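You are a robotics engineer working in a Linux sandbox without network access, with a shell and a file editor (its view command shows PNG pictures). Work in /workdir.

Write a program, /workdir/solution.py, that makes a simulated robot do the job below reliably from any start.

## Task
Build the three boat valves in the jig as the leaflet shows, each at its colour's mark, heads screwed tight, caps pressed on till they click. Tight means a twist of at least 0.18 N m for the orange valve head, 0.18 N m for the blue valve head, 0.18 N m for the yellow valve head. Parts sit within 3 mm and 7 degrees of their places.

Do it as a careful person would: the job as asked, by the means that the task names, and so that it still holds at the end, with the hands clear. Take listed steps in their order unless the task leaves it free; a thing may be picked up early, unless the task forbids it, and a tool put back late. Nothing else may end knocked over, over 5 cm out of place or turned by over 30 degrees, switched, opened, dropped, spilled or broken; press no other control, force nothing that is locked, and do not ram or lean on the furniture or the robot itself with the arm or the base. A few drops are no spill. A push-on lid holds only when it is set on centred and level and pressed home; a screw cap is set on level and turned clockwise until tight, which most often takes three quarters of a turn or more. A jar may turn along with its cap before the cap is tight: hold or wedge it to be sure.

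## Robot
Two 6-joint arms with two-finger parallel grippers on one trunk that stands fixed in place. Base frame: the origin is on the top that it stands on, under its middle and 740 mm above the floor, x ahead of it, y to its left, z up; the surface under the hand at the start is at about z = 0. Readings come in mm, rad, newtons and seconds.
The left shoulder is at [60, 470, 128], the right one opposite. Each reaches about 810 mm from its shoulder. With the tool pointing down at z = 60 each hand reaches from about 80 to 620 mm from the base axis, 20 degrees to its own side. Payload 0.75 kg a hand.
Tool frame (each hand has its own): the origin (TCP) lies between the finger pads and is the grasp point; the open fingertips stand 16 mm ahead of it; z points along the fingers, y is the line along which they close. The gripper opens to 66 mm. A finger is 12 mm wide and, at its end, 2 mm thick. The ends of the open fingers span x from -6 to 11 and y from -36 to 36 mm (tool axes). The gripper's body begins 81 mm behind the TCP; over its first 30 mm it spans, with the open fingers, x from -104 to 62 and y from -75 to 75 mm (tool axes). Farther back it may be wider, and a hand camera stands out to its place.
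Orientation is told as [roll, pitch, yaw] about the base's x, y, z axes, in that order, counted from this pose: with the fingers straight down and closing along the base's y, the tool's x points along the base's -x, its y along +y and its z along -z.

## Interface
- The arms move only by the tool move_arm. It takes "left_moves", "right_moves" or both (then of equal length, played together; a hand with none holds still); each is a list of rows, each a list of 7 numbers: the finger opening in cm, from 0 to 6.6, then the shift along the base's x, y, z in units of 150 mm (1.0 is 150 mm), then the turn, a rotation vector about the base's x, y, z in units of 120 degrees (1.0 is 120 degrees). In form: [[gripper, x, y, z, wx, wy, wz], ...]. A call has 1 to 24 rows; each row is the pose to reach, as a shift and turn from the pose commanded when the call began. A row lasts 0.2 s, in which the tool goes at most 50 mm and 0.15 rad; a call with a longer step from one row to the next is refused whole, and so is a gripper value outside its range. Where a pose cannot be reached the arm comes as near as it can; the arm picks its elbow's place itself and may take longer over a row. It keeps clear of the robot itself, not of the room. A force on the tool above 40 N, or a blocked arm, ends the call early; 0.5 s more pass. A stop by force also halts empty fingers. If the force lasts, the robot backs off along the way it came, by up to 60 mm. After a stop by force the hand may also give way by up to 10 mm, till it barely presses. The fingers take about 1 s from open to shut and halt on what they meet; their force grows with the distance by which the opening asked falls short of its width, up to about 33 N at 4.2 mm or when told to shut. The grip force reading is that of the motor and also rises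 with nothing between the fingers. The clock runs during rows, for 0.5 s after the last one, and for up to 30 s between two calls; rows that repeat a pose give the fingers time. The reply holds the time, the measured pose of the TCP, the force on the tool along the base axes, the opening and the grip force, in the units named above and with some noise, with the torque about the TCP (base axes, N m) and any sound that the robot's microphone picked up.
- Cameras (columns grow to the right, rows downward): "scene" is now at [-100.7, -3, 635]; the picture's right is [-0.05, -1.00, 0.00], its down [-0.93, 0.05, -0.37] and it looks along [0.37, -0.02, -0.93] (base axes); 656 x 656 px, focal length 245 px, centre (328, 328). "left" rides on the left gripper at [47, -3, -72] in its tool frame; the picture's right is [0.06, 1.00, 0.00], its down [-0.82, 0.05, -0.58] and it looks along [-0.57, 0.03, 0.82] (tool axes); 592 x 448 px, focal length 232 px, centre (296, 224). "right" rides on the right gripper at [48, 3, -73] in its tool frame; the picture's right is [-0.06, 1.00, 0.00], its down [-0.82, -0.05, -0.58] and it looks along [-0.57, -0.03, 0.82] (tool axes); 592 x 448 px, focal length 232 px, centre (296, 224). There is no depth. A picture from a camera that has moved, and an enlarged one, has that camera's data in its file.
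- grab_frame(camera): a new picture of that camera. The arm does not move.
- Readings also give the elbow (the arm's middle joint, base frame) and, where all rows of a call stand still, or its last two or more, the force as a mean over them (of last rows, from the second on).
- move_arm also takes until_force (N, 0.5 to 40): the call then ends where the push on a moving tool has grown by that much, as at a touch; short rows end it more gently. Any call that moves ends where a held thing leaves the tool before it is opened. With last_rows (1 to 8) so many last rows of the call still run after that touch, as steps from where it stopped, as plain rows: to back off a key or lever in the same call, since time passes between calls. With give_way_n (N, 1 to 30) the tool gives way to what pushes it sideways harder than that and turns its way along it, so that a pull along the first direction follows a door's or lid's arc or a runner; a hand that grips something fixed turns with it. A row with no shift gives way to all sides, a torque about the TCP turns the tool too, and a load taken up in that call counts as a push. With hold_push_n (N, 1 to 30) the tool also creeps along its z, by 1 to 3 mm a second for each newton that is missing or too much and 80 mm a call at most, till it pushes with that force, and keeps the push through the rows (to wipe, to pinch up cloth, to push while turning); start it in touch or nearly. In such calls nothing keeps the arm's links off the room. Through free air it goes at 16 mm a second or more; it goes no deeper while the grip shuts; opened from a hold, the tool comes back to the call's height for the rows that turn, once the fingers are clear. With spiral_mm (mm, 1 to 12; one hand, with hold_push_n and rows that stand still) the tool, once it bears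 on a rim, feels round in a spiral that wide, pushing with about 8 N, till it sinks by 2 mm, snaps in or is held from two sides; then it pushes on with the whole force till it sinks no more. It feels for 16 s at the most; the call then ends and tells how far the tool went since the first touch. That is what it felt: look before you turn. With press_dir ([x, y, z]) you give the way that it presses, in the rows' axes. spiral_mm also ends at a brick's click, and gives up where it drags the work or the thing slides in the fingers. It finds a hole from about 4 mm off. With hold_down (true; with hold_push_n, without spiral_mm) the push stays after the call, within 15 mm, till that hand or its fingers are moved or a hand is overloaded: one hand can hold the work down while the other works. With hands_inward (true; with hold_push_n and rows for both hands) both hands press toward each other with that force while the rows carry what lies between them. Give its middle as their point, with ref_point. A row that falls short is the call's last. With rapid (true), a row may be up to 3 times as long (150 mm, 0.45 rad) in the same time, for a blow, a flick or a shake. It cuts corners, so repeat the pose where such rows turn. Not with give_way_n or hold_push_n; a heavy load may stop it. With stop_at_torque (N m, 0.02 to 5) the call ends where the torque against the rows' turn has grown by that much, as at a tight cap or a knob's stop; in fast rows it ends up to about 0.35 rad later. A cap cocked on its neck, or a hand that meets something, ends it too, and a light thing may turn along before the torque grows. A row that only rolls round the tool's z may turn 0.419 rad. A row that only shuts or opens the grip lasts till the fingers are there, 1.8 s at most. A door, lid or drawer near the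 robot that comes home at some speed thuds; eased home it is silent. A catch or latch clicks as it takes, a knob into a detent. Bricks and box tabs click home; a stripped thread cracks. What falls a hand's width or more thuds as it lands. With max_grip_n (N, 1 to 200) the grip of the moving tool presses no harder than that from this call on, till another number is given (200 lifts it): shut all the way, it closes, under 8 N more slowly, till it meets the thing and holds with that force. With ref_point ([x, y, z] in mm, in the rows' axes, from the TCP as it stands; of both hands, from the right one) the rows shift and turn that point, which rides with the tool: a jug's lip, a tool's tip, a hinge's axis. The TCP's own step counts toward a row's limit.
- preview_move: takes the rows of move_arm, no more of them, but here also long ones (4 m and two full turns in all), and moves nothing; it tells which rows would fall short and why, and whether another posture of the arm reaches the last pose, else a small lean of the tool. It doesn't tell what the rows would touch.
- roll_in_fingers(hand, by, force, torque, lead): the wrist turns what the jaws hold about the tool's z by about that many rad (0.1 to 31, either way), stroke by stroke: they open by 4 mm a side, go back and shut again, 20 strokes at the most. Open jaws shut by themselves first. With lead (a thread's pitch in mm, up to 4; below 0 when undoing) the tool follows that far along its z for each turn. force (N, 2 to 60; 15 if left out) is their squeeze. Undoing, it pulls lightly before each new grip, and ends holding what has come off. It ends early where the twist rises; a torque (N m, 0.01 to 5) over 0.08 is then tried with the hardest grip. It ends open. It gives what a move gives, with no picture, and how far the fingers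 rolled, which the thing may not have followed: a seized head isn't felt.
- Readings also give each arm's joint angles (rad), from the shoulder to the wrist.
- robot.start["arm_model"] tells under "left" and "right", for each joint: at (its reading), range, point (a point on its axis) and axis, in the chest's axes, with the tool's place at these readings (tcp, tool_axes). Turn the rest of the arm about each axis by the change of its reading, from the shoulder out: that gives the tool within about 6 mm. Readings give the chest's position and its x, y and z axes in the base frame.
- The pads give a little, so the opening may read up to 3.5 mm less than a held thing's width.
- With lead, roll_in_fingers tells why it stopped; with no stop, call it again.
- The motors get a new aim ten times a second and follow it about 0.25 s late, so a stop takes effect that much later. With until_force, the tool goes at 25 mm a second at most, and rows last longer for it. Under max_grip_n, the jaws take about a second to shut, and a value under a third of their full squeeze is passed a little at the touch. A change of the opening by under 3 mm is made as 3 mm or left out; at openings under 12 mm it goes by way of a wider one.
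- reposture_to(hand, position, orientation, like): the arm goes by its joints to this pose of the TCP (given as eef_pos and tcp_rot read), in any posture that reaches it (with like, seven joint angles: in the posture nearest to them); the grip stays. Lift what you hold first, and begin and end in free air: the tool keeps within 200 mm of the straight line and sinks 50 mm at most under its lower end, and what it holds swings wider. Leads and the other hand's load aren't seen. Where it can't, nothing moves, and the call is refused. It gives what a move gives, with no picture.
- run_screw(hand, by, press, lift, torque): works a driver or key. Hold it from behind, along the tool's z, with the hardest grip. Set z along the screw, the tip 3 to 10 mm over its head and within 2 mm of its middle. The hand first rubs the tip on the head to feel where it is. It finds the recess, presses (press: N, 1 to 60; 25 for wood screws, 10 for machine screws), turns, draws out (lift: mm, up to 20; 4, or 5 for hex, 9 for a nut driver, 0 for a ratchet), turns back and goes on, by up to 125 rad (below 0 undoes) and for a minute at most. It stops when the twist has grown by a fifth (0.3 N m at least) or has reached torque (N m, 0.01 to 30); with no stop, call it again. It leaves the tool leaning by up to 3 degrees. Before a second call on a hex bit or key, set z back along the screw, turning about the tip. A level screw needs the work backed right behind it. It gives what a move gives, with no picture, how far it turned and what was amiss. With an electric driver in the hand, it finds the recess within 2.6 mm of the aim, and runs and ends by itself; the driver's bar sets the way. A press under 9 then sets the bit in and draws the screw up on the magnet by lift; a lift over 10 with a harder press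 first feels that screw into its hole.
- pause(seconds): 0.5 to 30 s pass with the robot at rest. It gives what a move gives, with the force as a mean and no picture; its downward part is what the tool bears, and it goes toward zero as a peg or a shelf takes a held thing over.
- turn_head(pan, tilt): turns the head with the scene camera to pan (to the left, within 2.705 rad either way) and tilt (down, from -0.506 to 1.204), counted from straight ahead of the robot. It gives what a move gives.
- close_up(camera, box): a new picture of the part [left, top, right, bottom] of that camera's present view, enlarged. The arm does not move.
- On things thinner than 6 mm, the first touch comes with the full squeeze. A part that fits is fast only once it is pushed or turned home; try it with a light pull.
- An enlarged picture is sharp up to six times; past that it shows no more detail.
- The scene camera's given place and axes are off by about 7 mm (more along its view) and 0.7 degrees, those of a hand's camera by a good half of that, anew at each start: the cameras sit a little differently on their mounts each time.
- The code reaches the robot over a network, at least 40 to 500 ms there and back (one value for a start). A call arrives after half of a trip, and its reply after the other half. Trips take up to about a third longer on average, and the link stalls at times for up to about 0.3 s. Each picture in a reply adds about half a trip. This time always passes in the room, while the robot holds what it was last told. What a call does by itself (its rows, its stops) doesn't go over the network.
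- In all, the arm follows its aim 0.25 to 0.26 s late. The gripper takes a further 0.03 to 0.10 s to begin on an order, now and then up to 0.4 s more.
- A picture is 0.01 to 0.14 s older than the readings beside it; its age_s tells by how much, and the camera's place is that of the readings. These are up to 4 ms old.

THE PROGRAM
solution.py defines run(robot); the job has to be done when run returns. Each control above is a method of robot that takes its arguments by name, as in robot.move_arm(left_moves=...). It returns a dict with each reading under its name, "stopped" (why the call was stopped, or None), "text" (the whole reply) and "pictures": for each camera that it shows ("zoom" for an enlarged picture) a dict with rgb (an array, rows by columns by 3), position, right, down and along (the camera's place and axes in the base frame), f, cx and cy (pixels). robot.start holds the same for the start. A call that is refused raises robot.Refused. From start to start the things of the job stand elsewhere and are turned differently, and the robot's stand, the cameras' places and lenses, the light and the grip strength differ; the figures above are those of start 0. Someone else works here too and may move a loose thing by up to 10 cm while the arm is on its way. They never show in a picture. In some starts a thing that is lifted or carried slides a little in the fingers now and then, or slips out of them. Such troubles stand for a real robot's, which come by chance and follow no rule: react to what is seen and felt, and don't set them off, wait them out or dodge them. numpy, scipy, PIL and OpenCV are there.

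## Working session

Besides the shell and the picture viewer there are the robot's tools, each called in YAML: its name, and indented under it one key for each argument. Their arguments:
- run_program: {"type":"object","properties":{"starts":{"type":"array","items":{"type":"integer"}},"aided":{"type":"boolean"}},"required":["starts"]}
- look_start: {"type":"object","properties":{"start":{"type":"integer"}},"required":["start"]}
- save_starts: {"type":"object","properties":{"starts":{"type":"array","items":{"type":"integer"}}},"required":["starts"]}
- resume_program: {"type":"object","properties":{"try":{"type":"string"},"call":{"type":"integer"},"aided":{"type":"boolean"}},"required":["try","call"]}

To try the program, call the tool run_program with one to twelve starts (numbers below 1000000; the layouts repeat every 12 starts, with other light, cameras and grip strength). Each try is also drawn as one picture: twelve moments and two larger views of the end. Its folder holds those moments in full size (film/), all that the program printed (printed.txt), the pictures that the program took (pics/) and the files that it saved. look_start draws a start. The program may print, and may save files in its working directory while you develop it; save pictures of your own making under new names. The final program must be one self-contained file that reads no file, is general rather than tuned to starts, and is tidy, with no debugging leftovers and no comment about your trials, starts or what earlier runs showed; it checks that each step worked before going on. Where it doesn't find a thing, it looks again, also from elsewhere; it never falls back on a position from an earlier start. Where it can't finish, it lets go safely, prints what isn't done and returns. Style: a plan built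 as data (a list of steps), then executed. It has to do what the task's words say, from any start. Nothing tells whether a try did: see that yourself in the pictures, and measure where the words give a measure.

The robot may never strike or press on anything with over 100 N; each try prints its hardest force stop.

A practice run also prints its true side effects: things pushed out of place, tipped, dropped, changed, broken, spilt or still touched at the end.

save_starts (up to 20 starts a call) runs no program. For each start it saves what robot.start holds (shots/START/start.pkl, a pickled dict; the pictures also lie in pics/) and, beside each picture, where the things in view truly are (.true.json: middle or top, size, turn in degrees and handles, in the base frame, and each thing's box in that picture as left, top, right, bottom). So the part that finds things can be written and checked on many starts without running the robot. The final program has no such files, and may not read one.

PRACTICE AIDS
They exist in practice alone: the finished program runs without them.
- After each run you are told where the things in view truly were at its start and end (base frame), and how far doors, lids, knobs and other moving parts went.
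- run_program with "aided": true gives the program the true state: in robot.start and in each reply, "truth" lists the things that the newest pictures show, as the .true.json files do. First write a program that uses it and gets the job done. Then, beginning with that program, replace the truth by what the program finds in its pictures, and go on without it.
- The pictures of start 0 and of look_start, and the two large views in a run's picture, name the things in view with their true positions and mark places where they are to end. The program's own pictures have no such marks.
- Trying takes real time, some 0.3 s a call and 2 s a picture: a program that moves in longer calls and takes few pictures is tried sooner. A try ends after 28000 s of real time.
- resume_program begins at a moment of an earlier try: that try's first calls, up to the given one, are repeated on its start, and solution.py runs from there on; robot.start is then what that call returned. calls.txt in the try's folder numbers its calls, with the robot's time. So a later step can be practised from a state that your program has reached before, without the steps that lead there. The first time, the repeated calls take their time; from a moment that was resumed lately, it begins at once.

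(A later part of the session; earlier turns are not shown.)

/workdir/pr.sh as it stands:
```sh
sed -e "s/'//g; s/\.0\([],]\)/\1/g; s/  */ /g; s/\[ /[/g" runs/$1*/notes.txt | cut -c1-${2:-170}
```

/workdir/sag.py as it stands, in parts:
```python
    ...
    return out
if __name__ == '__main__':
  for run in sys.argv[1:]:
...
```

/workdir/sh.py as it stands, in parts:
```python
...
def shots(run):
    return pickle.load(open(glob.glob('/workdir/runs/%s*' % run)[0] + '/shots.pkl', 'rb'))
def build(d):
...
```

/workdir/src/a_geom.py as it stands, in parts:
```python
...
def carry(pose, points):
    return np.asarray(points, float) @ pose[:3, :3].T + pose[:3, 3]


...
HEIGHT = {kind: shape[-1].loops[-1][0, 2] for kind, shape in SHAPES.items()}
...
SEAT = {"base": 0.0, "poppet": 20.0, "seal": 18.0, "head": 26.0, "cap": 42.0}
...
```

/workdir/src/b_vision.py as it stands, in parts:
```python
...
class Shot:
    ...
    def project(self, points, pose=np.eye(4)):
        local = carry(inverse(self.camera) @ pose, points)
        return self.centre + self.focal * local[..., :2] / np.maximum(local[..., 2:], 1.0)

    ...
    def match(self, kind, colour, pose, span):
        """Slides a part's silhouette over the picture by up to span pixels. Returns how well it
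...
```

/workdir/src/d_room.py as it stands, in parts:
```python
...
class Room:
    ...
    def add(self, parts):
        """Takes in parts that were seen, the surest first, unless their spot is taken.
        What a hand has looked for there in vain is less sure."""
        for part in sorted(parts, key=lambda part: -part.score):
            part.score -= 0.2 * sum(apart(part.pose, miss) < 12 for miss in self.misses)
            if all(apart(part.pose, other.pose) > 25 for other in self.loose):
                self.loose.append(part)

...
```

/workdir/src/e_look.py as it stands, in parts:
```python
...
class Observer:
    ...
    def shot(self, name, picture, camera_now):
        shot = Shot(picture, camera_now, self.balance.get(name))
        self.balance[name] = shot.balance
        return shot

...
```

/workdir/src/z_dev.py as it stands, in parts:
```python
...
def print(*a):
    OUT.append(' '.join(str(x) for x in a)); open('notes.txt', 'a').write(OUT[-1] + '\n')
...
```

```bash
cd /workdir && cat ev.sh; sh ev.sh 028_start16 "DROP 575" 0 40 330 | grep -v "travel\|preview\|survey" | head -24; echo; sh ev.sh 028_start22 "DROP 1171" 0 90 300 | grep -v "travel\|preview\|survey\|jig\|base" | head -20; echo;  sh ev.sh 028_start12 "DROP 1034" 0 40 330 | grep -v "travel\|preview\|survey" | head -14
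```

```text
# usage: ev.sh run pattern before after [width]
sh pr.sh $1 ${5:-200} | grep -v "#.* jig\|jig off\|base off" | grep -B$3 -A$4 "$2"
DROP 575 black seal [314. 73. 103.] off -13 [([319, 93, 24], 180)]
blue seal: dropped on purpose
[581] patches [(white, [-1, 41]), (black, [340, 93]), (black, [311, 85]), (black, [104, 630]), (white, [55, -3]), (white, [3, -46]), (white, [-2, 41]), (black, [342, 94]), (black, [310, 85]), (white, [55, -3]), (white, [3, -46])]
[587] lying []
[594] lying []
[599] patches [(white, [-1, 41]), (black, [340, 93]), (black, [311, 85]), (black, [104, 630]), (white, [55, -3]), (white, [3, -46]), (white, [-2, 41]), (black, [342, 94]), (black, [310, 85]), (white, [55, -3]), (white, [3, -46]), (white, [-1, 41]), (black, [622, 660]), (black, [312, 84]), (black, [119, 635]), (white, [55, -3]), 
[606] lying []
[613] patches [(white, [-1, 41]), (black, [340, 93]), (black, [311, 85]), (black, [104, 630]), (white, [55, -3]), (white, [3, -46]), (white, [-2, 41]), (black, [342, 94]), (black, [310, 85]), (white, [55, -3]), (white, [3, -46]), (white, [-1, 41]), (black, [622, 660]), (black, [312, 84]), (black, [119, 635]), (white, [55, -3]), 
[619] patches [(white, [-1, 41]), (black, [340, 93]), (black, [311, 85]), (black, [104, 630]), (white, [55, -3]), (white, [3, -46]), (white, [-2, 41]), (black, [342, 94]), (black, [310, 85]), (white, [55, -3]), (white, [3, -46]), (white, [-1, 41]), (black, [622, 660]), (black, [312, 84]), (black, [119, 635]), (white, [55, -3]), 
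[625] lying []
[631] patches [(white, [-1, 41]), (black, [340, 93]), (black, [311, 85]), (black, [104, 630]), (white, [55, -3]), (white, [3, -46]), (white, [-2, 41]), (black, [342, 94]), (black, [310, 85]), (white, [55, -3]), (white, [3, -46]), (white, [-1, 41]), (black, [622, 660]), (black, [312, 84]), (black, [119, 635]), (white, [55, -3]), 
[637] lying []
[643] patches [(white, [-1, 41]), (black, [340, 93]), (black, [311, 85]), (black, [104, 630]), (white, [55, -3]), (white, [3, -46]), (white, [-2, 41]), (black, [342, 94]), (black, [310, 85]), (white, [55, -3]), (white, [3, -46]), (white, [-1, 41]), (black, [622, 660]), (black, [312, 84]), (black, [119, 635]), (white, [55, -3]), 

DROP 1171 yellow head [272. -143. 86.] off -52 [([299, -146, 45], 59)]
yellow head: dropped on purpose
[1177] patches [(yellow, [314, -130]), (white, [50, -2]), (white, [-5, 40]), (white, [-5, -45]), (white, [-99, -584])]
[1186] #203 top yellow head sup 0.19 n 124 [271.14 -143.09 35.17] yaw 90.9 tilt 2.0 TRUE [299, -146, 45] yaw 80.0 tilt 59 err [-28.06 3.36 4.16]
[1190] #206 top yellow head sup 0.23 n 130 [271.3 -143.87 43.15] yaw 90.8 tilt 1.4 TRUE [299, -146, 45] yaw 80.0 tilt 59 err [-27.96 1.9 12.15]
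yellow head: the yellow head is not where it was set
[1197] patches [(yellow, [319, -152]), (white, [50, -2]), (white, [-5, 40]), (white, [-5, -45]), (yellow, [320, -158]), (white, [217, -164]), (white, [-99, -582])]
[1203] lying [([305, -128, 22], 77, np.float64(0.42)), ([289, -145, 45], 137, np.float64(0.52)), ([290, -144, 44], 133, np.float64(0.52)), ([290, -143, 37], 125, np.float64(0.34)), ([289, -145, 47], 144, np.float64(0.5)), ([292, -148, 45], 111, np.float64(0.44)), ([293, -140, 34], 122, np.float64(0.
[1203] #207 lying yellow head sup 0.53 n 0 [289.38 -144.57 44.86] yaw 32.3 tilt 135.0 TRUE [299, -146, 45] yaw 80.0 tilt 59 err [-1.22 6.69 -10.03]
[1209] lying [([287, -143, 43], 104, np.float64(0.69)), ([287, -144, 44], 103, np.float64(0.68)), ([289, -142, 41], 68, np.float64(0.67)), ([289, -146, 48], 145, np.float64(0.6)), ([301, -134, 26], 60, np.float64(0.49)), ([288, -146, 48], 144, np.float64(0.55)), ([304, -131, 32], 81, np.float64(0.51
[1209] #208 lying yellow head sup 0.69 n 0 [287.22 -143.19 43.31] yaw 5.8 tilt 103.7 TRUE [299, -146, 45] yaw 80.0 tilt 59 err [1.75 4.23 -4.99]
[1215] patches [(yellow, [319, -152]), (white, [50, -2]), (white, [-5, 40]), (white, [-5, -45]), (yellow, [320, -158]), (white, [217, -164]), (white, [-99, -582]), (white, [656, 645]), (yellow, [319, -152]), (white, [50, -3]), (white, [-5, 40]), (white, [-5, -45]), (yellow, [320, -158]), (white, [21
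[1221] patches [(yellow, [319, -152]), (white, [50, -2]), (white, [-5, 40]), (white, [-5, -45]), (yellow, [320, -158]), (white, [217, -164]), (white, [-99, -582]), (white, [656, 645]), (yellow, [319, -152]), (white, [50, -3]), (white, [-5, 40]), (white, [-5, -45]), (yellow, [320, -158]), (white, [21
[1227] patches [(yellow, [319, -152]), (white, [50, -2]), (white, [-5, 40]), (white, [-5, -45]), (yellow, [320, -158]), (white, [217, -164]), (white, [-99, -582]), (white, [656, 645]), (yellow, [319, -152]), (white, [50, -3]), (white, [-5, 40]), (white, [-5, -45]), (yellow, [320, -158]), (white, [21
[1233] patches [(yellow, [319, -152]), (white, [50, -2]), (white, [-5, 40]), (white, [-5, -45]), (yellow, [320, -158]), (white, [217, -164]), (white, [-99, -582]), (white, [656, 645]), (yellow, [319, -152]), (white, [50, -3]), (white, [-5, 40]), (white, [-5, -45]), (yellow, [320, -158]), (white, [21
[1239] patches [(yellow, [319, -152]), (white, [50, -2]), (white, [-5, 40]), (white, [-5, -45]), (yellow, [320, -158]), (white, [217, -164]), (white, [-99, -582]), (white, [656, 645]), (yellow, [319, -152]), (white, [50, -3]), (white, [-5, 40]), (white, [-5, -45]), (yellow, [320, -158]), (white, [21
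[1245] patches [(yellow, [319, -152]), (white, [50, -2]), (white, [-5, 40]), (white, [-5, -45]), (yellow, [320, -158]), (white, [217, -164]), (white, [-99, -582]), (white, [656, 645]), (yellow, [319, -152]), (white, [50, -3]), (white, [-5, 40]), (white, [-5, -45]), (yellow, [320, -158]), (white, [21
[1251] patches [(yellow, [319, -152]), (white, [50, -2]), (white, [-5, 40]), (white, [-5, -45]), (yellow, [320, -158]), (white, [217, -164]), (white, [-99, -582]), (white, [656, 645]), (yellow, [319, -152]), (white, [50, -3]), (white, [-5, 40]), (white, [-5, -45]), (yellow, [320, -158]), (white, [21
[1258] lying [([290, -147, 46], 123, np.float64(0.59)), ([287, -137, 29], 116, np.float64(0.41)), ([290, -147, 46], 130, np.float64(0.59)), ([297, -127, 28], 131, np.float64(0.36)), ([306, -123, 46], 106, np.float64(0.43)), ([290, -114, 24], 149, np.float64(0.33)), ([290, -147, 46], 129, np.float64(
[1258] #209 lying yellow head sup 0.59 n 0 [289.71 -146.74 46.41] yaw 39.3 tilt 123.3 TRUE [299, -146, 45] yaw 80.0 tilt 59 err [-0.44 6.91 -6.28]

DROP 1034 black seal [193. -19. 99.] off 27 [([209, -1, 17], 39)]
blue seal: dropped on purpose
[1040] patches [(white, [270, 44]), (white, [54, -5]), (white, [-4, 37]), (white, [2, -49]), (black, [95, -654])]
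[1041] fetch black seal right True slant 0
[1043] #148 0.36 black seal sup 0.21 n 124 [216.36 -11.89 -0.58] yaw 0.0 tilt 0.4 TRUE [209, -1, 17] yaw -149.0 tilt 39 err [7.38 -10.87 -13.58]
blue seal: the black seal is not where it was
[1050] patches [(white, [270, 44]), (white, [54, -5]), (white, [-4, 37]), (white, [1, -49]), (black, [89, -651])]
[1051] fetch black seal left False slant 0
[1053] #149 0.82 black seal sup 1.00 n 84 [461.41 329.57 -1.8 ] yaw 0.0 tilt 1.6 TRUE [459, 332, 4] yaw -30.0 tilt 0 err [2.52 -2.42 -1.8 ]
[1055] #150 0.70 black seal sup 0.98 n 96 [461.56 329.44 -1.55] yaw 0.0 tilt 2.1 TRUE [459, 332, 4] yaw -30.0 tilt 0 err [2.71 -2.55 -1.55]
[1058] press 2.8/0/-1/0.8 -0.5/0/-1/1.3
[1060] gripped 5.1 16.7
[1061] #151 held black seal sup 0.89 n 82 [460.2 328.97 -0.73] yaw 0.1 tilt 0.4 TRUE [458, 332, 4] yaw -24.0 tilt 0 err [2.22 -3.01 -0.73]
[1061] held change [1.51 -0.44 0.74 0.23 0.29 0. ] 5.1
```

```bash
cd /workdir && cat > lying.py <<'E'
"""Dataset of examine events: pairs of hand shots with the part sought."""
from sh import *
import re
def events(runs):
    out = []
    for run in runs:
        S = {s['n']: s for s in shots(run)}; step = None
        for l in open(glob.glob('/workdir/runs/%s*' % run)[0] + '/notes.txt'):
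            m = re.match(r"\[(\d+)\] ===== (\w+) (\w+)", l)
            if m: step = m.group(2), m.group(3)
            m = re.match(r"\[(\d+)\] lying ", l)
            if m:
                n = int(m.group(1)); kind = step[0]; colour = {'poppet': 'white', 'seal': 'black'}.get(kind, step[1])
                a, b = S[max(k for k in S if k < n)], S[n]
                near = carry(b['tool'], (40, -30, 101))
                T = [t for t in b['truth'] or [] if t['name'].startswith(colour) and t['name'].endswith(kind) and np.hypot(*(np.array(t['centre'][:2]) - near[:2])) < 90]
                seat = 13 + SEAT[kind] + HEIGHT[kind] / 2
                T = [t for t in T if not (abs(t['centre'][2] - seat) < 2 and t['tilt'] in (0, 180))]
                out.append(dict(run=run, n=n, kind=kind, colour=colour, shots=(a, b), near=near, true=T[0] if T else None))
    return out
if __name__ == '__main__':
    E = events(['028_start%d' % s for s in (12, 13, 14, 15, 16, 19, 20, 22)]); seen = set(); ims = []
    print(len(E), sum(e['true'] is not None for e in E))
    for e in E:
        t = e['true']
        if t is None or (e['run'], tuple(t['centre'])) in seen: continue
        seen.add((e['run'], tuple(t['centre']))); shot, _ = build(e['shots'][0])
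        p = shot.project(np.array(t['centre'], float)).astype(int)
        im = cv2.getRectSubPix(np.clip(255 * (cv2.imdecode(e['shots'][0]['png'], 1) / 255) ** 0.75, 0, 255).astype(np.uint8), (130, 130), (float(p[0]), float(p[1])))
        im = cv2.resize(im, (234, 234), interpolation=cv2.INTER_CUBIC)[..., ::-1].copy()
        cv2.putText(im, '%s/%d %s z%d t%d' % (e['run'][9:], e['n'], e['kind'][:4], t['centre'][2], t['tilt']), (2, 12), 0, 0.42, (255, 255, 255), 1); ims.append(im)
    ims += [ims[0] * 0] * (-len(ims) % 6)
    cv2.imwrite('/tmp/a.png', np.vstack([np.hstack(ims[i:i + 6]) for i in range(0, len(ims), 6)]))
E
python3 lying.py
```

```text
335 158
```

View /tmp/a.png

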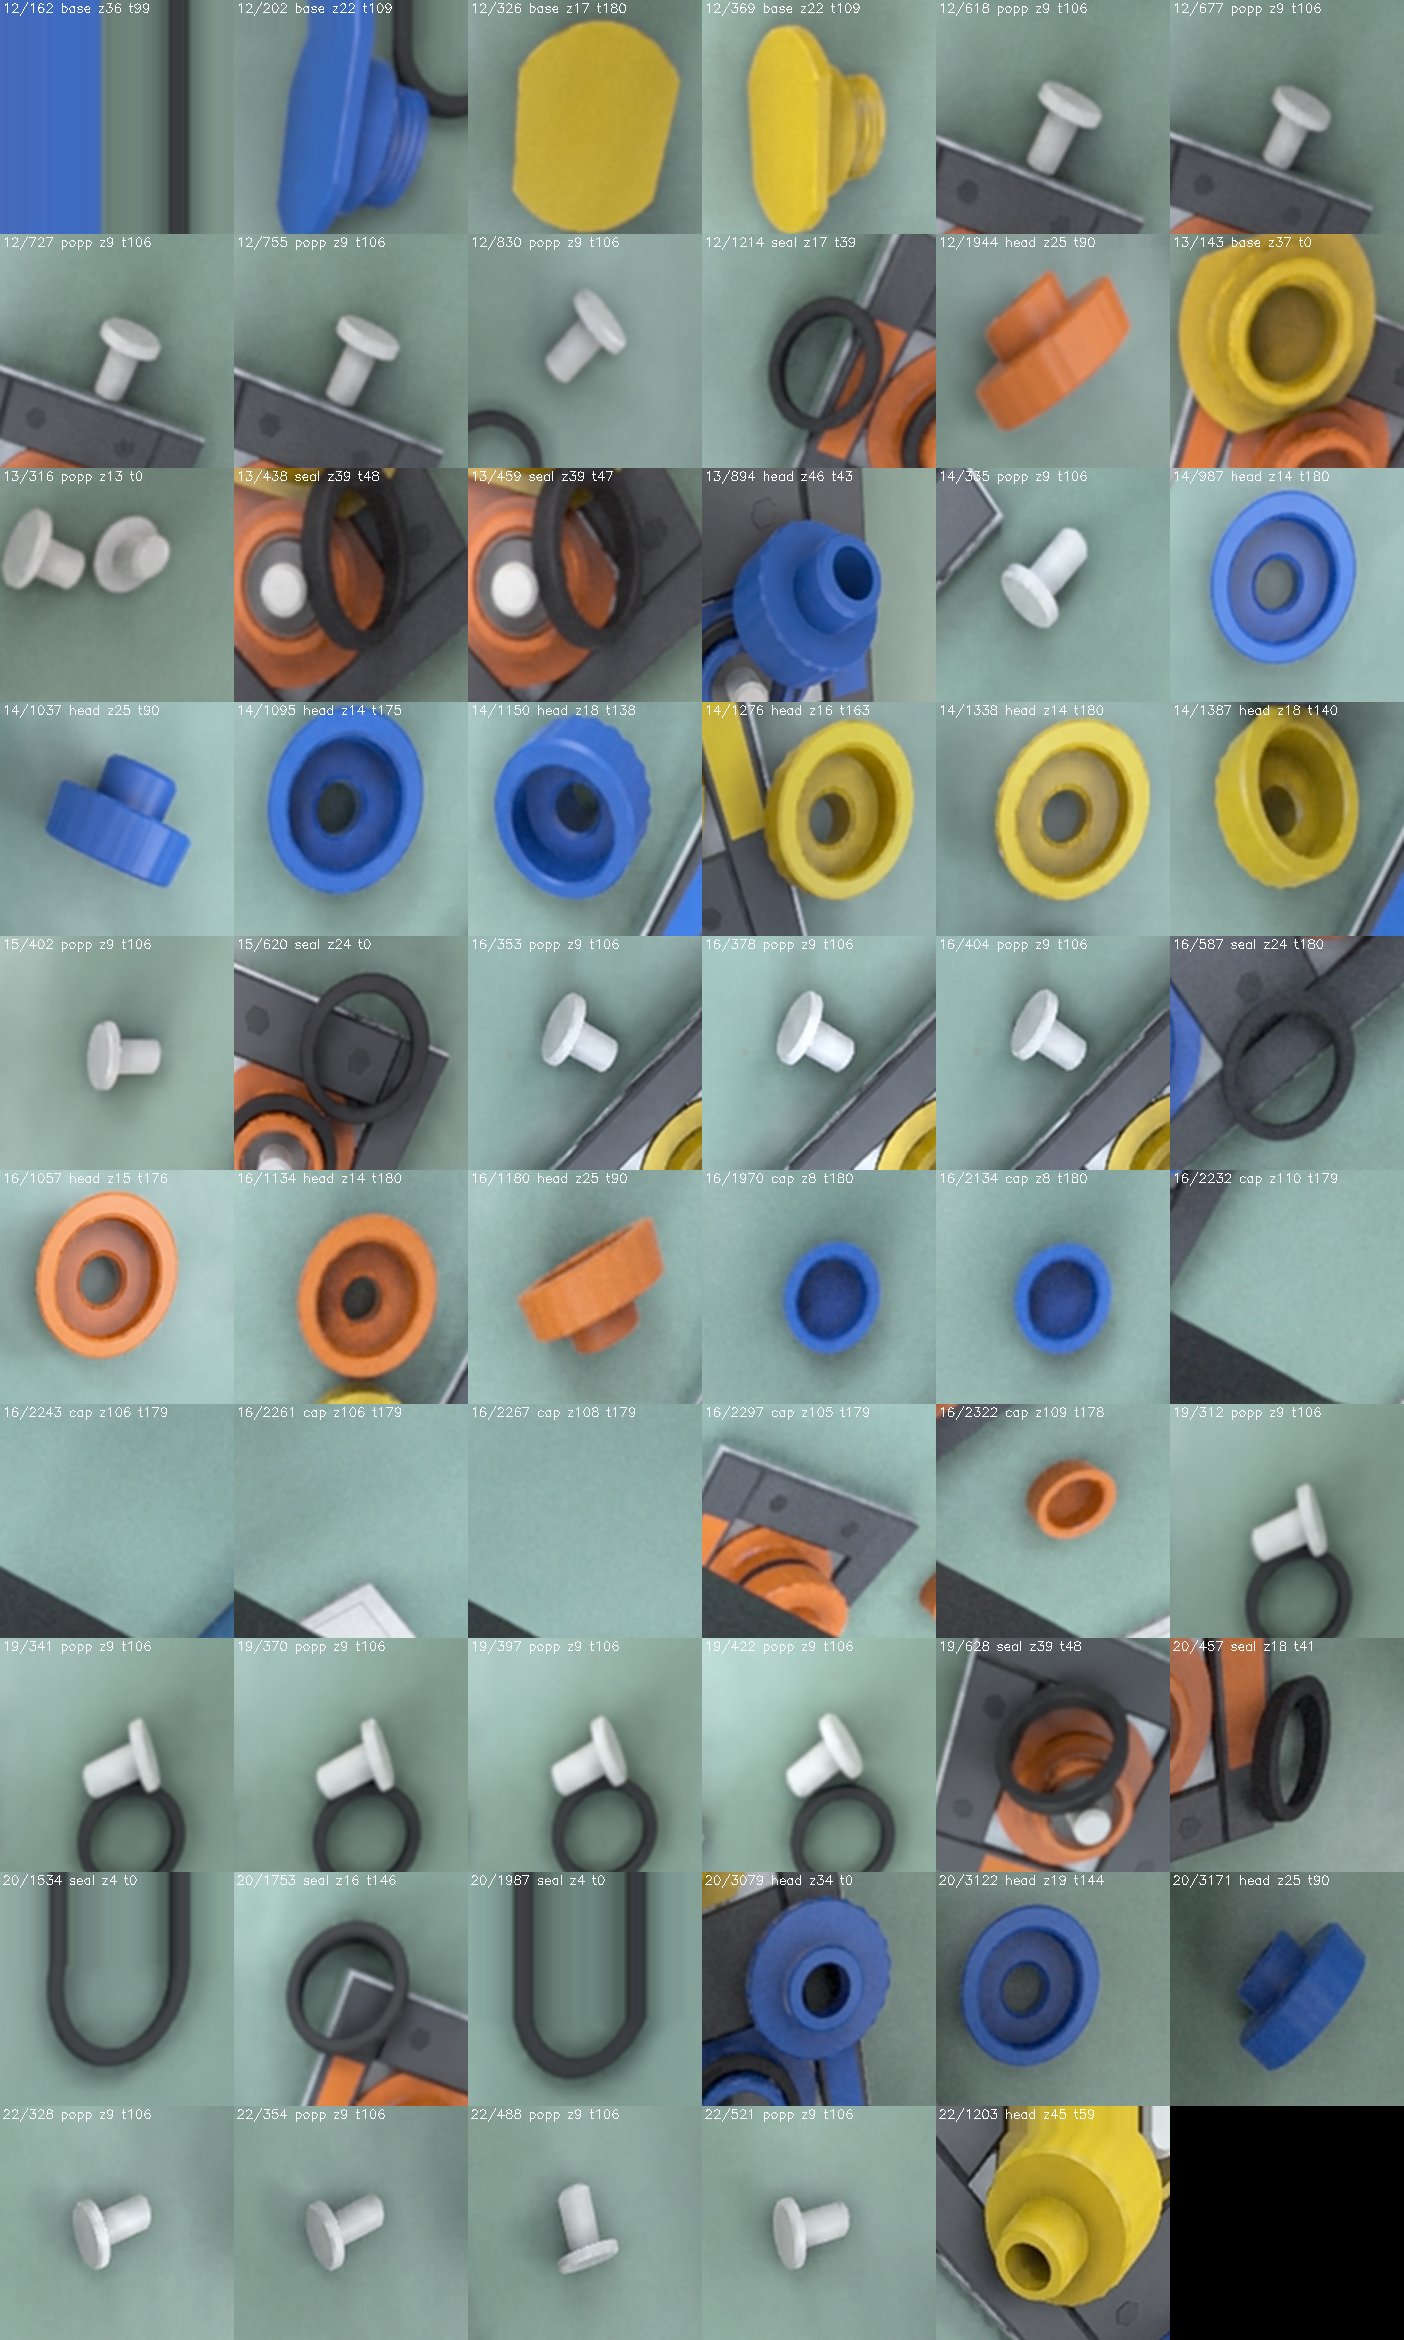

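```bash
cd /workdir && F="travel\|preview\|survey\|patches\|press\|\] lying"; sh ev.sh 028_start19 "DROP 300" 0 34 200 | grep -v "$F" | head -24; echo; sh ev.sh 028_start13 "DROP 131" 0 22 200 | grep -v "travel\|survey\|patches\|\] lying" | head -12;  echo; sh ev.sh 028_start19 "DROP 615" 0 42 200 | grep -v "$F" | head -20
```

```text
DROP 300 white poppet [221. 48. 65.] off 3 [([271, -7, 46], 0)]
blue poppet: dropped on purpose
[312] #57 lying white poppet sup 0.94 n 0 [354.85 109.82 13.29] yaw -108.2 tilt 107.9 TRUE [348, 101, 9] yaw -71.0 tilt 106 err [3.27 -3.02 0.28]
[314] fetch white poppet right False slant 32
[317] #58 lying white poppet sup 0.77 n 48 [354.91 110.95 12.72] yaw -108.0 tilt 107.6 TRUE [348, 101, 9] yaw -71.0 tilt 106 err [3.36 -1.92 -0.22]
[319] #59 lying white poppet sup 0.89 n 56 [355.35 112.41 11.72] yaw -107.5 tilt 106.6 TRUE [348, 101, 9] yaw -71.0 tilt 106 err [3.87 -0.54 -0.99]
[329] gripped 17.1 15.4
blue poppet: the fingers missed the white poppet
[341] #60 lying white poppet sup 0.95 n 0 [354.4 110.2 12.83] yaw -107.4 tilt 107.8 TRUE [347, 101, 9] yaw -73.0 tilt 106 err [3.98 -2.7 -0.13]
[343] fetch white poppet right False slant 32
[346] #61 lying white poppet sup 0.81 n 48 [354.17 111.19 12.57] yaw -107.3 tilt 107.0 TRUE [347, 101, 9] yaw -73.0 tilt 106 err [3.75 -1.76 -0.22]
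[348] #62 lying white poppet sup 0.93 n 56 [354.61 112.5 11.23] yaw -107.3 tilt 105.9 TRUE [347, 101, 9] yaw -73.0 tilt 106 err [4.15 -0.51 -1.34]
[358] gripped 17.3 16.1
blue poppet: the fingers missed the white poppet

DROP 131 yellow base [197. 94. 55.] off 16 [([238, 133, 37], 0)]
yellow base: dropped on purpose
[138] preview 
[143] #33 lying yellow base sup 0.95 n 0 [235.32 136.65 24.58] yaw -55.6 tilt 177.5 TRUE [238, 133, 37] yaw 124.0 tilt 0 err [-3.41 3.6 -29.4 ]
yellow base: the yellow base cannot be reached
[151] preview 
[156] #34 lying yellow base sup 0.97 n 0 [235.09 136.77 24.85] yaw -55.4 tilt 178.4 TRUE [238, 133, 37] yaw 124.0 tilt 0 err [-3.38 3.76 -29.15]
yellow base: the yellow base cannot be reached
[164] preview 

DROP 615 black seal [290. 5. 105.] off -37 [([287, 10, 39], 48)]
orange seal: dropped on purpose
[628] #86 lying black seal sup 0.75 n 0 [287.28 6.39 35.46] yaw 38.4 tilt 49.7 TRUE [287, 10, 39] yaw -108.0 tilt 48 err [2.41 -1.43 -0.95]
[631] fetch black seal right False slant 14
[633] #87 lying black seal sup 0.77 n 69 [287.95 7.04 34.95] yaw 37.7 tilt 48.9 TRUE [287, 10, 39] yaw -108.0 tilt 48 err [3.09 -0.85 -1.43]
[635] #88 lying black seal sup 0.85 n 78 [287.74 7.47 34.83] yaw 37.7 tilt 48.9 TRUE [287, 10, 39] yaw -108.0 tilt 48 err [2.89 -0.42 -1.54]
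[641] gripped 5.9 16.4
[642] #89 held black seal sup 0.68 n 71 [289.62 6. 36.43] yaw 37.2 tilt 49.0 TRUE [288, 9, 39] yaw -105.0 tilt 50 err [3.81 -0.92 0.05]
[642] held change [0.3 -1.2 -1.57 -0.53 -0.12 0.44] 5.9
[642] tips [11.86 -16.25 1.06]
[645] spot [150. -60.] 2.561320938754782e-06
[656] fetch black seal right True slant 0
[658] #90 0.85 black seal sup 0.99 n 103 [150.57 -62.03 0.14] yaw 29.9 tilt 1.7 TRUE [147, -61, 4] yaw -116.0 tilt 0 err [3.56 -0.92 0.14]
[660] #91 0.77 black seal sup 0.99 n 98 [150.41 -61.85 0.16] yaw 29.9 tilt 1.7 TRUE [147, -61, 4] yaw -116.0 tilt 0 err [3.41 -0.74 0.16]
[668] gripped 5.1 16.4
[669] #92 held black seal sup 0.87 n 86 [152.68 -62.33 0.32] yaw 29.8 tilt 0.3 TRUE [149, -62, 4] yaw -116.0 tilt 0 err [3.68 -0.31 0.32]
[669] held change [-0.4 -0.78 -0.45 0.13 0.28 -0. ] 5.1
[669] tips [13.86 -14.75 2.53]
[674] #93 held black seal sup 0.86 n 86 [273.27 -7.84 63.3 ] yaw 15.3 tilt 0.4 TRUE [270, -7, 67] yaw -130.0 tilt 0 err [3.29 -0.81 0.3 ]
[674] held change [-0. -0.05 0.02 -0.04 0.14 0. ] 5.1
```

```bash
cd /workdir && sh ev.sh 028_start19 "\[674\] held change" 0 22 260 | grep -v "travel\|preview\|survey\|patches" | head -16; cat hist.py | head -12; python3 hist.py 028_start19 674 720 right 272 -5 base seal | cut -c1-200 | awk 'NR%2==0' | head -30
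```

```text
[674] held change [-0. -0.05 0.02 -0.04 0.14 0. ] 5.1
[674] #95 orange base sup 0.85 n 81 [274.19 -6.98 13.19] yaw 87.6 tilt 0.1 TRUE [271, -6, 30] yaw 90.0 tilt 0 err [3.22 -1. 0.19]
[678] press 4.8/0/-0/0.9 2.3/0/-0/0.1 -0.2/0/-1/0.3
[685] press 2.8/0/0/0.3 2.6/0/0/0.3 1.9/0/1/0.6 0.4/0/0/0.6 0.4/0/1/0.5 0.4/0/3/0.9 0.2/1/2/0.9
[686] set black seal 0.2338066455588219
[692] #97 orange base sup 0.00 n 44 [273.21 -7.61 14.08] yaw 89.7 tilt 0.3 TRUE [285, 22, 37] yaw 5.0 tilt 0 err [-11.71 -29.64 -5.92]
[695] #99 orange base sup 0.00 n 46 [273.65 -4.97 13.72] yaw 90.7 tilt 0.3 TRUE [285, 22, 37] yaw 5.0 tilt 0 err [-11.29 -26.91 -6.28]
[699] #101 orange base sup 0.00 n 37 [273.42 -6.24 13.51] yaw 90.0 tilt 0.2 TRUE [285, 22, 37] yaw 5.0 tilt 0 err [-11.56 -28.31 -6.5 ]
orange seal: the orange valve is not in its pocket
[709] #103 orange base sup 0.00 n 45 [273.32 -6.03 14.01] yaw 90.0 tilt 0.1 TRUE [285, 22, 37] yaw 5.0 tilt 0 err [-11.64 -28.04 -5.99]
[712] #105 orange base sup 0.00 n 47 [274.37 -4.31 13.61] yaw 89.6 tilt 0.3 TRUE [285, 22, 37] yaw 5.0 tilt 0 err [-10.56 -26.26 -6.39]
[716] #107 orange base sup 0.00 n 37 [273.16 -6.32 13.48] yaw 90.0 tilt 0.2 TRUE [285, 22, 37] yaw 5.0 tilt 0 err [-11.82 -28.38 -6.52]
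orange seal: the orange valve is not in its pocket
[726] #109 orange base sup 0.00 n 45 [273.26 -5.91 14.18] yaw 90.0 tilt 0.2 TRUE [285, 22, 37] yaw 5.0 tilt 0 err [-11.7 -27.94 -5.82]
[729] #111 orange base sup 0.00 n 47 [274.65 -3.87 13.68] yaw 89.7 tilt 0.3 TRUE [285, 22, 37] yaw 5.0 tilt 0 err [-10.3 -25.81 -6.32]
import pickle, sys, numpy as np
run, a, b, side = sys.argv[1], int(sys.argv[2]), int(sys.argv[3]), sys.argv[4]
near = np.array([float(sys.argv[5]), float(sys.argv[6])])
L = pickle.load(open('runs/%s/log.pkl' % run, 'rb'))
for e in L:
    r = e['reply']
    if a <= e['n'] <= b and side + '_eef_pos' in r:
        rows = e['args'].get(side + '_moves')
        last = np.round(np.array(rows[-1]) * [10, 150, 150, 150, 120, 120, 120], 1).tolist() if rows else ''
        T = r.get('truth') or []
        print(e['n'], '%.1f' % r['time'], len(rows or []), last, '|', r[side + '_eef_pos'], r[side + '_grip_width'], r[side + '_contact_force'], r[side + '_torque'][2], 'j6 %.3f' % r[side + '_joint angles'][6], r.get('heard') or '',
              [(t['name'].split()[-1][0], t['centre'], int(t['yaw']), t['tilt']) for t in T if np.hypot(*(np.array(t['centre'][:2]) - near)) < 35 and t['name'].split()[-1] in sys.argv[7:]])
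676 889.3 3 [0.0, 1.2, -1.0, -1.5, -0.0, 0.1, 0.0] | [289.7, -15.1, 73.9] 5.1 [0.4, 0.7, 1.1] 0.04 j6 0.038  [('b', [271.0, -6.0, 30.0], 90, 0), ('s', [270.0, -6.0, 58.0], -130, 1)]
678 891.6 3 [0.0, 1.2, 1.1, -0.2, 0.1, -0.3, 0.1] | [290.8, -15.5, 69.0] 5.1 [-2.1, -3.0, 0.4] 0.0 j6 0.038  [('b', [271.0, -6.0, 30.0], 90, 0), ('s', [272.0, -7.0, 53.0], -130, 1)]
680 893.9 3 [0.0, -0.0, 0.1, -1.5, -0.0, 0.0, 0.0] | [290.6, -15.6, 66.8] 5.1 [-0.2, -1.0, 1.7] 0.01 j6 0.038  [('b', [271.0, -6.0, 30.0], 90, 0), ('s', [271.0, -7.0, 51.0], -130, 1)]
682 896.2 3 [0.0, -0.2, 0.4, -1.1, 0.1, 0.0, 0.0] | [290.5, -15.9, 64.6] 5.1 [-2.3, -4.1, 1.6] 0.02 j6 0.040  [('b', [271.0, -6.0, 30.0], 90, 0), ('s', [271.0, -7.0, 49.0], -131, 2)]
684 898.6 3 [0.0, -0.0, 0.3, -0.3, 0.1, -0.0, 0.1] | [290.8, -14.5, 64.6] 5.1 [0.9, 0.5, 4.4] 0.02 j6 0.038  [('b', [271.0, -4.0, 30.0], 90, 0), ('s', [272.0, -6.0, 49.0], -130, 2)]
686 900.7 2 [0.0, 0.5, 1.0, 1.4, 0.3, -0.2, -0.0] | [290.8, -14.7, 64.4] 5.1 [-0.5, -1.4, 4.0] 0.02 j6 0.037  [('b', [271.0, -5.0, 30.0], 90, 0), ('s', [271.0, -6.0, 49.0], -130, 2)]
688 904.1 3 [13.0, 0.0, 0.0, 0.0, 0.0, 0.0, 0.0] | [293.1, -16.3, 64.6] 13.1 [-0.9, -4.0, -0.1] -0.02 j6 0.037  [('b', [269.0, -5.0, 30.0], 91, 0), ('s', [270.0, -6.0, 49.0], -130, 2)]
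690 909.2 16 [39.0, -21.0, 3.5, 4.9, -2.1, 1.5, -85.2] | [271.2, -7.6, 112.0] 39.1 [-0.3, -2.9, -1.3] -0.03 j6 1.583  [('b', [285.0, 27.0, 75.0], 6, 8)]
693 913.3 11 [50.0, -3.0, -3.7, 11.3, -3.1, 3.3, -56.7] | [269.6, -12.7, 102.4] 50.2 [-1.7, -3.3, -1.6] 0.04 j6 2.546  [('b', [285.0, 22.0, 37.0], 5, 0), ('s', [284.0, 20.0, 56.0], 144, 3)]
696 919.4 20 [50.0, 2.0, 4.7, 16.4, 2.1, -9.8, 109.3] | [274.4, -3.9, 103.4] 50.2 [2.7, 6.6, -0.3] 0.0 j6 0.653  [('b', [285.0, 22.0, 37.0], 5, 0), ('s', [284.0, 20.0, 56.0], 144, 3)]
698 921.5 3 [50.0, -1.6, -2.0, -24.7, -5.6, 2.5, -0.2] | [271.9, -8.6, 90.0] 50.2 [-3.3, -6.7, -1.6] 0.01 j6 0.555  [('b', [285.0, 22.0, 37.0], 5, 0), ('s', [284.0, 20.0, 56.0], 144, 3)]
701 923.8 3 [58.2, 0.0, 0.0, 0.0, 0.0, 0.0, 0.0] | [271.9, -8.9, 91.1] 58.1 [-1.1, -2.2, -1.6] 0.0 j6 0.562  [('b', [285.0, 22.0, 37.0], 5, 0), ('s', [284.0, 20.0, 56.0], 144, 3)]
703 929.1 17 [58.2, 53.9, -460.5, 97.9, 0.5, -1.3, -32.5] | [330.5, -464.0, 244.9] 58.1 [4.2, 0.1, 1.4] -0.01 j6 -0.017  [('b', [285.0, 22.0, 37.0], 5, 0), ('s', [284.0, 20.0, 56.0], 144, 3)]
708 935.3 3 [39.0, 6.5, 4.2, 13.1, 5.2, 0.4, -0.8] | [276.2, -8.9, 90.5] 39.1 [2.6, 6.3, -0.2] 0.01 j6 1.571  [('b', [285.0, 22.0, 37.0], 5, 0), ('s', [284.0, 20.0, 56.0], 144, 3)]
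711 939.4 3 [50.0, -1.3, -5.7, -19.8, -0.2, -1.7, -0.2] | [271.7, -13.0, 88.7] 50.2 [3.5, 7.3, -1.8] -0.05 j6 2.566  [('b', [285.0, 22.0, 37.0], 5, 0), ('s', [284.0, 20.0, 56.0], 144, 3)]
714 945.2 2 [50.0, 0.0, 0.3, 0.8, 0.1, -0.6, 5.5] | [271.5, -2.7, 106.6] 50.2 [0.7, 2.2, -1.3] 0.0 j6 0.546  [('b', [285.0, 22.0, 37.0], 5, 0), ('s', [284.0, 20.0, 56.0], 144, 3)]
717 947.3 1 [50.0, -0.4, -0.8, 4.9, 0.5, -0.0, 0.1] | [272.2, -8.8, 92.5] 50.2 [-2.2, -4.6, -1.2] 0.0 j6 0.560  [('b', [285.0, 22.0, 37.0], 5, 0), ('s', [284.0, 20.0, 56.0], 144, 3)]
719 950.8 4 [58.2, 0.7, 1.6, 48.7, 1.0, -0.4, 0.3] | [273.1, -7.9, 129.9] 58.1 [-0.4, 0.0, -3.0] -0.03 j6 0.560  [('b', [285.0, 22.0, 37.0], 5, 0), ('s', [284.0, 20.0, 56.0], 144, 3)]
```

```bash
cd /workdir && for s in 12 14 15 20; do echo "== $s"; grep -v "^\[\|^left\|^right\|^scene\|^leaflet\|^loose\|on purpose" runs/028_start$s/notes.txt | sed "s/  */ /g; s/\.0\([],]\)/\1/g; s/ off .*//; s/stopped in row//" | cut -c1-100 | uniq -c | sed 's/^ *//' | tr '\n' ';'; echo; done; grep -h -A3 "held black seal" runs/02[68]_*/notes.txt | grep "tips" | sed 's/.* \([-0-9.]*\) *\]$/\1/' | sort -n | tr '\n' ' '; echo;  grep -h "set black seal" runs/02[68]_*/notes.txt | awk '{printf "%.1f ", $5}'; sh ev.sh 028_start19 "missed the yellow base" 12 0 220 | grep -v "survey\|patches"
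```

```text
== 12
1 DROP 62 orange base [324. 46. 48.];1 DROP 139 blue base [342. -53. 90.];1 blue base: the blue base is not where it was;1 blue base: the fingers missed the blue base;2 blue base: the blue base is not where it was;1 yellow base: the yellow base is not where it was;1 DROP 302 yellow base [232. 55. 47.];1 yellow base: the yellow base is not where it was;1 yellow base: the fingers missed the yellow base;1 yellow base: the yellow base is not where it was;1 DROP 504 white poppet [194. 70. 59.];1 DROP 606 white poppet [233. 8. 77.];3 yellow poppet: the fingers missed the white poppet;1 yellow poppet: the white poppet is not where it was;1 DROP 1034 black seal [193. -19. 99.];1 blue seal: the black seal is not where it was;10 yellow seal: the black seal is not where it was;1 FAILED seal yellow;1 DROP 1866 orange head [303. -41. 100.];3 orange head: the orange head is not where it was;1 DROP 2135 blue head [ 271. -100. 89.];1 blue head: the blue head is not where it was set;1 DROP 2313 orange cap [ 255. -332. 44.];1 DROP 2402 blue cap [ 349. -213. 77.];
== 14
1 DROP 61 orange base [354. 211. 49.];1 DROP 124 blue base [332. -17. 46.];1 DROP 323 white poppet [311. 38. 70.];1 DROP 524 black seal [302. 148. 67.];1 DROP 960 blue head [237. -64. 96.];6 blue head: the blue head is not where it was;1 blue head: the fingers missed the blue head;2 blue head: the blue head is not where it was;1 FAILED head blue;1 DROP 1244 yellow head [271. -92. 80.];1 yellow head: the yellow head is not where it was set;3 yellow head: the yellow head is not where it was;1 yellow head: the right hand was stopped:  3 (right hand): the force on the tool passed its limit at ;1 yellow head: the right hand was stopped:  1 (right hand): the held thing left the tool; the commande;1 yellow head: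 the yellow head is not where it was set;1 DROP 1715 orange cap [ 288. -119. 78.];1 orange cap: the orange cap is not where it was;1 DROP 1844 yellow cap [ 253. -158. 86.];
== 15
1 DROP 79 orange base [224. 0. 51.];1 DROP 313 white poppet [165. -43. 56.];1 blue poppet: the white poppet is not where it was;1 DROP 608 black seal [256. 45. 75.];1 yellow seal: no seal for the yellow valve is to be seen;1 FAILED seal yellow;1 DROP 1383 blue cap [274. -49. 88.];1 blue cap: the blue cap is not where it was set;8 blue cap: the blue cap does not go into place;1 FAILED cap blue;
== 20
1 DROP 239 white poppet [271. 74. 68.];1 DROP 426 black seal [167. -5. 63.];1 orange seal: the black seal is not where it was set;8 orange seal: the black seal is not where it was;1 FAILED seal orange;4 blue seal: the black seal is not where it was;1 DROP 1715 black seal [111. 28. 125.];1 blue seal: the right hand was stopped:  7 (right hand): the held thing left the tool; the commanded ;1 DROP 1968 black seal [340. 159. 77.];9 yellow seal: the black seal cannot be reached;1 FAILED seal yellow;1 DROP 3047 blue head [ 171. -100. 63.];1 blue head: the blue head is not where it was set;1 blue head: the right hand was stopped:  3 (right hand): the held thing left the tool; the commanded ;2 blue head: the blue head is not where it was;
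        1.06 1.59 1.64 2.18 2.28 2.31 2.44 2.46 2.48 2.49 2.52 2.53 2.54 2.58 2.61 2.74 2.78 2.79 2.86 2.92 3.05 3.06 3.08 3.08 3.09 3.13 3.16 3.17 3.21 3.24 3.24 3.28 3.33 3.34 3.35 3.37 3.37 3.38 3.41 3.46 3.51 3.56 3.62 3.63 3.64 3.65 3.74 3.82 3.82 3.84 3.91 3.94 3.97 3.97 3.98 4.01 4.05 4.05 4.06 4.16 4.17 4.18 4.22 4.25 4.29 4.39 4.46 4.47 4.57 4.67 4.68 4.68 4.77 4.95 5.06 5.07 5.62 5.69 
0.4 0.1 0.3 -1.2 0.4 0.3 0.4 0.3 0.3 0.2 -1.0 0.3 0.3 -0.2 0.4 1.2 1.0 -0.0 -0.2 0.4 0.6 1.9 0.2 0.4 0.0 0.6 0.4 0.4 1.2 0.6 0.3 0.2 0.9 -0.2 -0.6 0.3 [100] press 2.0/0/0/1.3 1.0/0/-0/0.8 -0.8/0/-2/0.8
[106] press 8.0/0/-1/0.3 6.5/0/0/1.2 4.1/0/-1/0.4 3.9/0/1/0.5 1.6/0/1/0.6 0.6/1/9/0.7
[106] set blue base 0.5932295438412822
[110] #29 blue base sup 0.82 n 193 [273.56 -101.58 12.82] yaw 90.1 tilt 0.2 TRUE [270, -101, 30] yaw 90.0 tilt 0 err [3.54 -0.63 -0.18]
[110] ===== base yellow
[111] preview 
[111] fetch yellow base right False slant 32
[111] travel right 20 1
[113] #30 0.94 yellow base sup 0.85 n 215 [201.56 186.86 0.42] yaw 121.0 tilt 0.6 TRUE [197, 187, 17] yaw -59.0 tilt 0 err [4.55 -0.33 0.42]
[115] #31 0.98 yellow base sup 0.89 n 229 [201.47 186.72 0.27] yaw 120.6 tilt 0.2 TRUE [197, 187, 17] yaw -59.0 tilt 0 err [4.52 -0.33 0.27]
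[119] press 5.3/0/-0/2.7 1.9/0/-0/0.9 -1.4/0/0/1.2
[121] gripped 42.6 22.1
yellow base: the fingers missed the yellow base
```

```bash
cd /workdir && sh ev.sh 028_start14 "STOPPED.*force on the tool" 16 10 200 | grep -v "survey\|patches\|TEXT\|\] lying" ; python3 hist.py 028_start14 1400 1422 right 0 0 | cut -c1-150 | tail -12; sh ev.sh 028_start12 "DROP 606" 0 40 200 | grep -v "survey\|patches\|TEXT\|\] lying\|travel\|preview" | head -14
```

```text
[1422] travel right 13 3
[1425] #204 0.56 yellow head sup 0.79 n 139 [131.62 -64.43 -0.5 ] yaw -111.1 tilt 0.3 TRUE [171, 11, 18] yaw -25.0 tilt 138 err [-39.39 -75.35 -4.5 ]
[1427] #205 0.93 yellow head sup 0.81 n 153 [131.4 -64.76 -0.11] yaw -111.1 tilt 0.4 TRUE [171, 11, 18] yaw -25.0 tilt 138 err [-39.58 -75.67 -4.11]
[1432] press 3.2/0/-1/1.4 1.6/0/-1/0.8 0.7/0/-0/0.4 0.3/0/0/0.3
[1434] gripped 47.9 22.5
[1435] #206 held yellow head sup 0.70 n 166 [129.68 -64.27 -0.41] yaw -111.0 tilt 0.2 TRUE [171, 11, 18] yaw -25.0 tilt 138 err [-41.34 -75.22 -4.41]
[1435] held change [1.07 -0.02 0.39 0.18 0.15 -0. ] 47.9
[1435] tips [-1.08 -0.11 4.3 ]
[1437] preview 
[1437] travel right 17 3
[1440] #207 held yellow head sup 0.67 n 166 [266.79 -93. 63.69] yaw -119.5 tilt 0.5 TRUE [171, 11, 18] yaw -25.0 tilt 138 err [95.84 -103.9 59.69]
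[1440] held change [0.09 -0.05 0.15 0.1 0.09 -0. ] 47.9
[1440] #209 yellow base sup 0.99 n 75 [267.43 -92.77 13.53] yaw 90.0 tilt 0.1 TRUE [270, -95, 30] yaw 90.0 tilt 0 err [-2.54 2.25 0.53]
[1445] press 3.7/0/0/0.2 1.4/0/0/1.2 0.6/0/-2/1.0 -0.6/0/-1/1.1
[1450] press 5.0/0/1/0.2 2.5/0/-1/0.7 -0.1/0/-1/0.9
[1455] press 2.4/0/-1/0.8 0.9/0/-1/0.2 -1.2/0/-1/0.3
[1463] STOPPED stopped in row 3 (right hand): the force on the tool passed its limit at 40 N (the readings are from after the stop); the commanded pose is now the measured one
yellow head: the right hand was stopped: stopped in row 3 (right hand): the force on the tool passed its limit at 40 N (the readings are from after the stop); the commanded pose is now the measured on
[1466] preview 
[1466] spot [150. -90.] 4.829673078902934e-06
[1466] travel right 17 3
1410 1816.6 3 [0.0, -0.1, -1.3, -2.0, 0.0, 0.1, -0.2] | [151.8, -69.6, 35.9] 47.2 [0.0, -0.1, 1.2] -0.09 j6 -1.215  []
1411 1817.7 3 [0.0, -0.4, 3.2, -0.2, 0.4, 0.0, 0.1] | [151.1, -68.4, 33.9] 47.2 [-0.5, -2.0, 0.5] -0.1 j6 -1.204  []
1412 1818.9 3 [0.0, 0.2, -0.3, -2.0, -0.2, -0.1, 0.0] | [151.2, -67.9, 33.8] 47.2 [-0.3, -1.0, 1.2] -0.12 j6 -1.201  []
1413 1820.0 3 [0.0, 0.1, -0.7, -1.5, -0.2, 0.1, -0.1] | [150.4, -68.8, 30.2] 47.2 [0.3, -2.8, 0.3] 0.12 j6 -1.204  []
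1414 1821.2 3 [0.0, 1.5, -2.8, -4.3, -0.3, -0.2, -0.1] | [151.6, -68.8, 28.8] 47.2 [-0.1, 1.4, 2.3] -0.09 j6 -1.187  []
1415 1822.4 3 [0.0, -0.1, -0.1, -1.8, 0.0, 0.1, 0.0] | [151.9, -68.8, 26.9] 47.2 [-0.1, 0.6, 2.9] -0.09 j6 -1.178  []
1416 1823.5 3 [0.0, -0.3, -0.1, -2.0, 0.0, 0.1, 0.0] | [152.7, -68.1, 27.0] 47.2 [-0.6, -1.0, 6.3] -0.11 j6 -1.166  []
1417 1824.7 3 [0.0, -1.1, -2.5, -2.0, -0.6, 0.5, -0.1] | [152.8, -68.0, 27.1] 47.2 [0.8, 2.0, 9.6] -0.05 j6 -1.176  []
1418 1825.6 2 [0.0, 1.4, 2.7, 4.2, 0.6, -0.4, 0.2] | [152.8, -68.0, 27.1] 47.2 [-0.1, 0.6, 4.5] 0.08 j6 -1.180  []
1419 1826.4 1 [0.0, -0.5, 3.5, 7.0, 1.1, 0.0, 0.0] | [152.7, -68.1, 27.1] 47.2 [0.4, 1.3, 0.4] 0.12 j6 -1.180  []
1420 1827.7 3 [62.6, 0.0, 0.0, 0.0, 0.0, 0.0, 0.0] | [152.3, -68.6, 26.8] 62.4 [0.5, 1.2, -1.3] 0.12 j6 -1.182  []
1421 1829.1 4 [62.6, -0.1, 2.3, 41.9, 1.0, 0.1, -0.0] | [151.5, -68.7, 62.9] 62.4 [0.1, -0.7, -2.7] 0.11 j6 -1.326  []
DROP 606 white poppet [233. 8. 77.] off -14 [([270, -5, 46], 0)]
yellow poppet: dropped on purpose
[618] #95 lying white poppet sup 0.86 n 0 [279.95 71.62 12.19] yaw -91.9 tilt 107.8 TRUE [276, 64, 9] yaw 89.0 tilt 106 err [3.5 -4.75 -0.79]
[620] fetch white poppet right False slant 21
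[623] #96 lying white poppet sup 0.73 n 49 [281.19 71.92 14.33] yaw -91.6 tilt 106.5 TRUE [276, 64, 9] yaw 89.0 tilt 106 err [4.8 -4.54 1.63]
[625] #97 lying white poppet sup 0.69 n 55 [281.27 71.6 15.01] yaw -91.6 tilt 105.6 TRUE [276, 64, 9] yaw 89.0 tilt 106 err [4.9 -4.92 2.51]
[631] press 2.3/0/-1/2.3 0.5/0/-0/0.3 0.5/0/-2/0.4 1.1/0/-2/1.2 -1.6/0/-2/1.0
[645] press 7.4/0/-3/2.6 6.4/0/-3/0.5 5.4/0/-1/0.8 5.3/0/-2/1.2 6.1/0/-1/0.3 6.6/0/0/1.4 2.8/0/-2/0.6 2.7/0/-2/0.5 2.1/0/-2/0.9 1.2/0/-1/0.7 1.4/0/-1/1.2 -0.1/0/-1/1.6
[647] gripped 10.8 14.5
[648] #98 held white poppet sup 0.41 n 27 [282.8 72.13 14.05] yaw -91.5 tilt 105.5 TRUE [277, 64, 9] yaw 112.0 tilt 106 err [5.43 -4.39 1.58]
[648] held change [0.35 -0.67 1.73 -0. -0.02 -0.01] 10.8
yellow poppet: the fingers missed the white poppet
[662] #99 lying white poppet sup 0.34 n 0 [46.96 5.18 12.75] yaw 97.0 tilt 47.6 TRUE [270, -5, 46] yaw 165.0 tilt 0 err [-225.28 19.52 -24.49]
[671] #100 lying white poppet sup 0.39 n 0 [45.03 -2.77 23.56] yaw -94.3 tilt 49.7 TRUE [270, -5, 46] yaw 165.0 tilt 0 err [-226.02 -7.63 -14.03]
```

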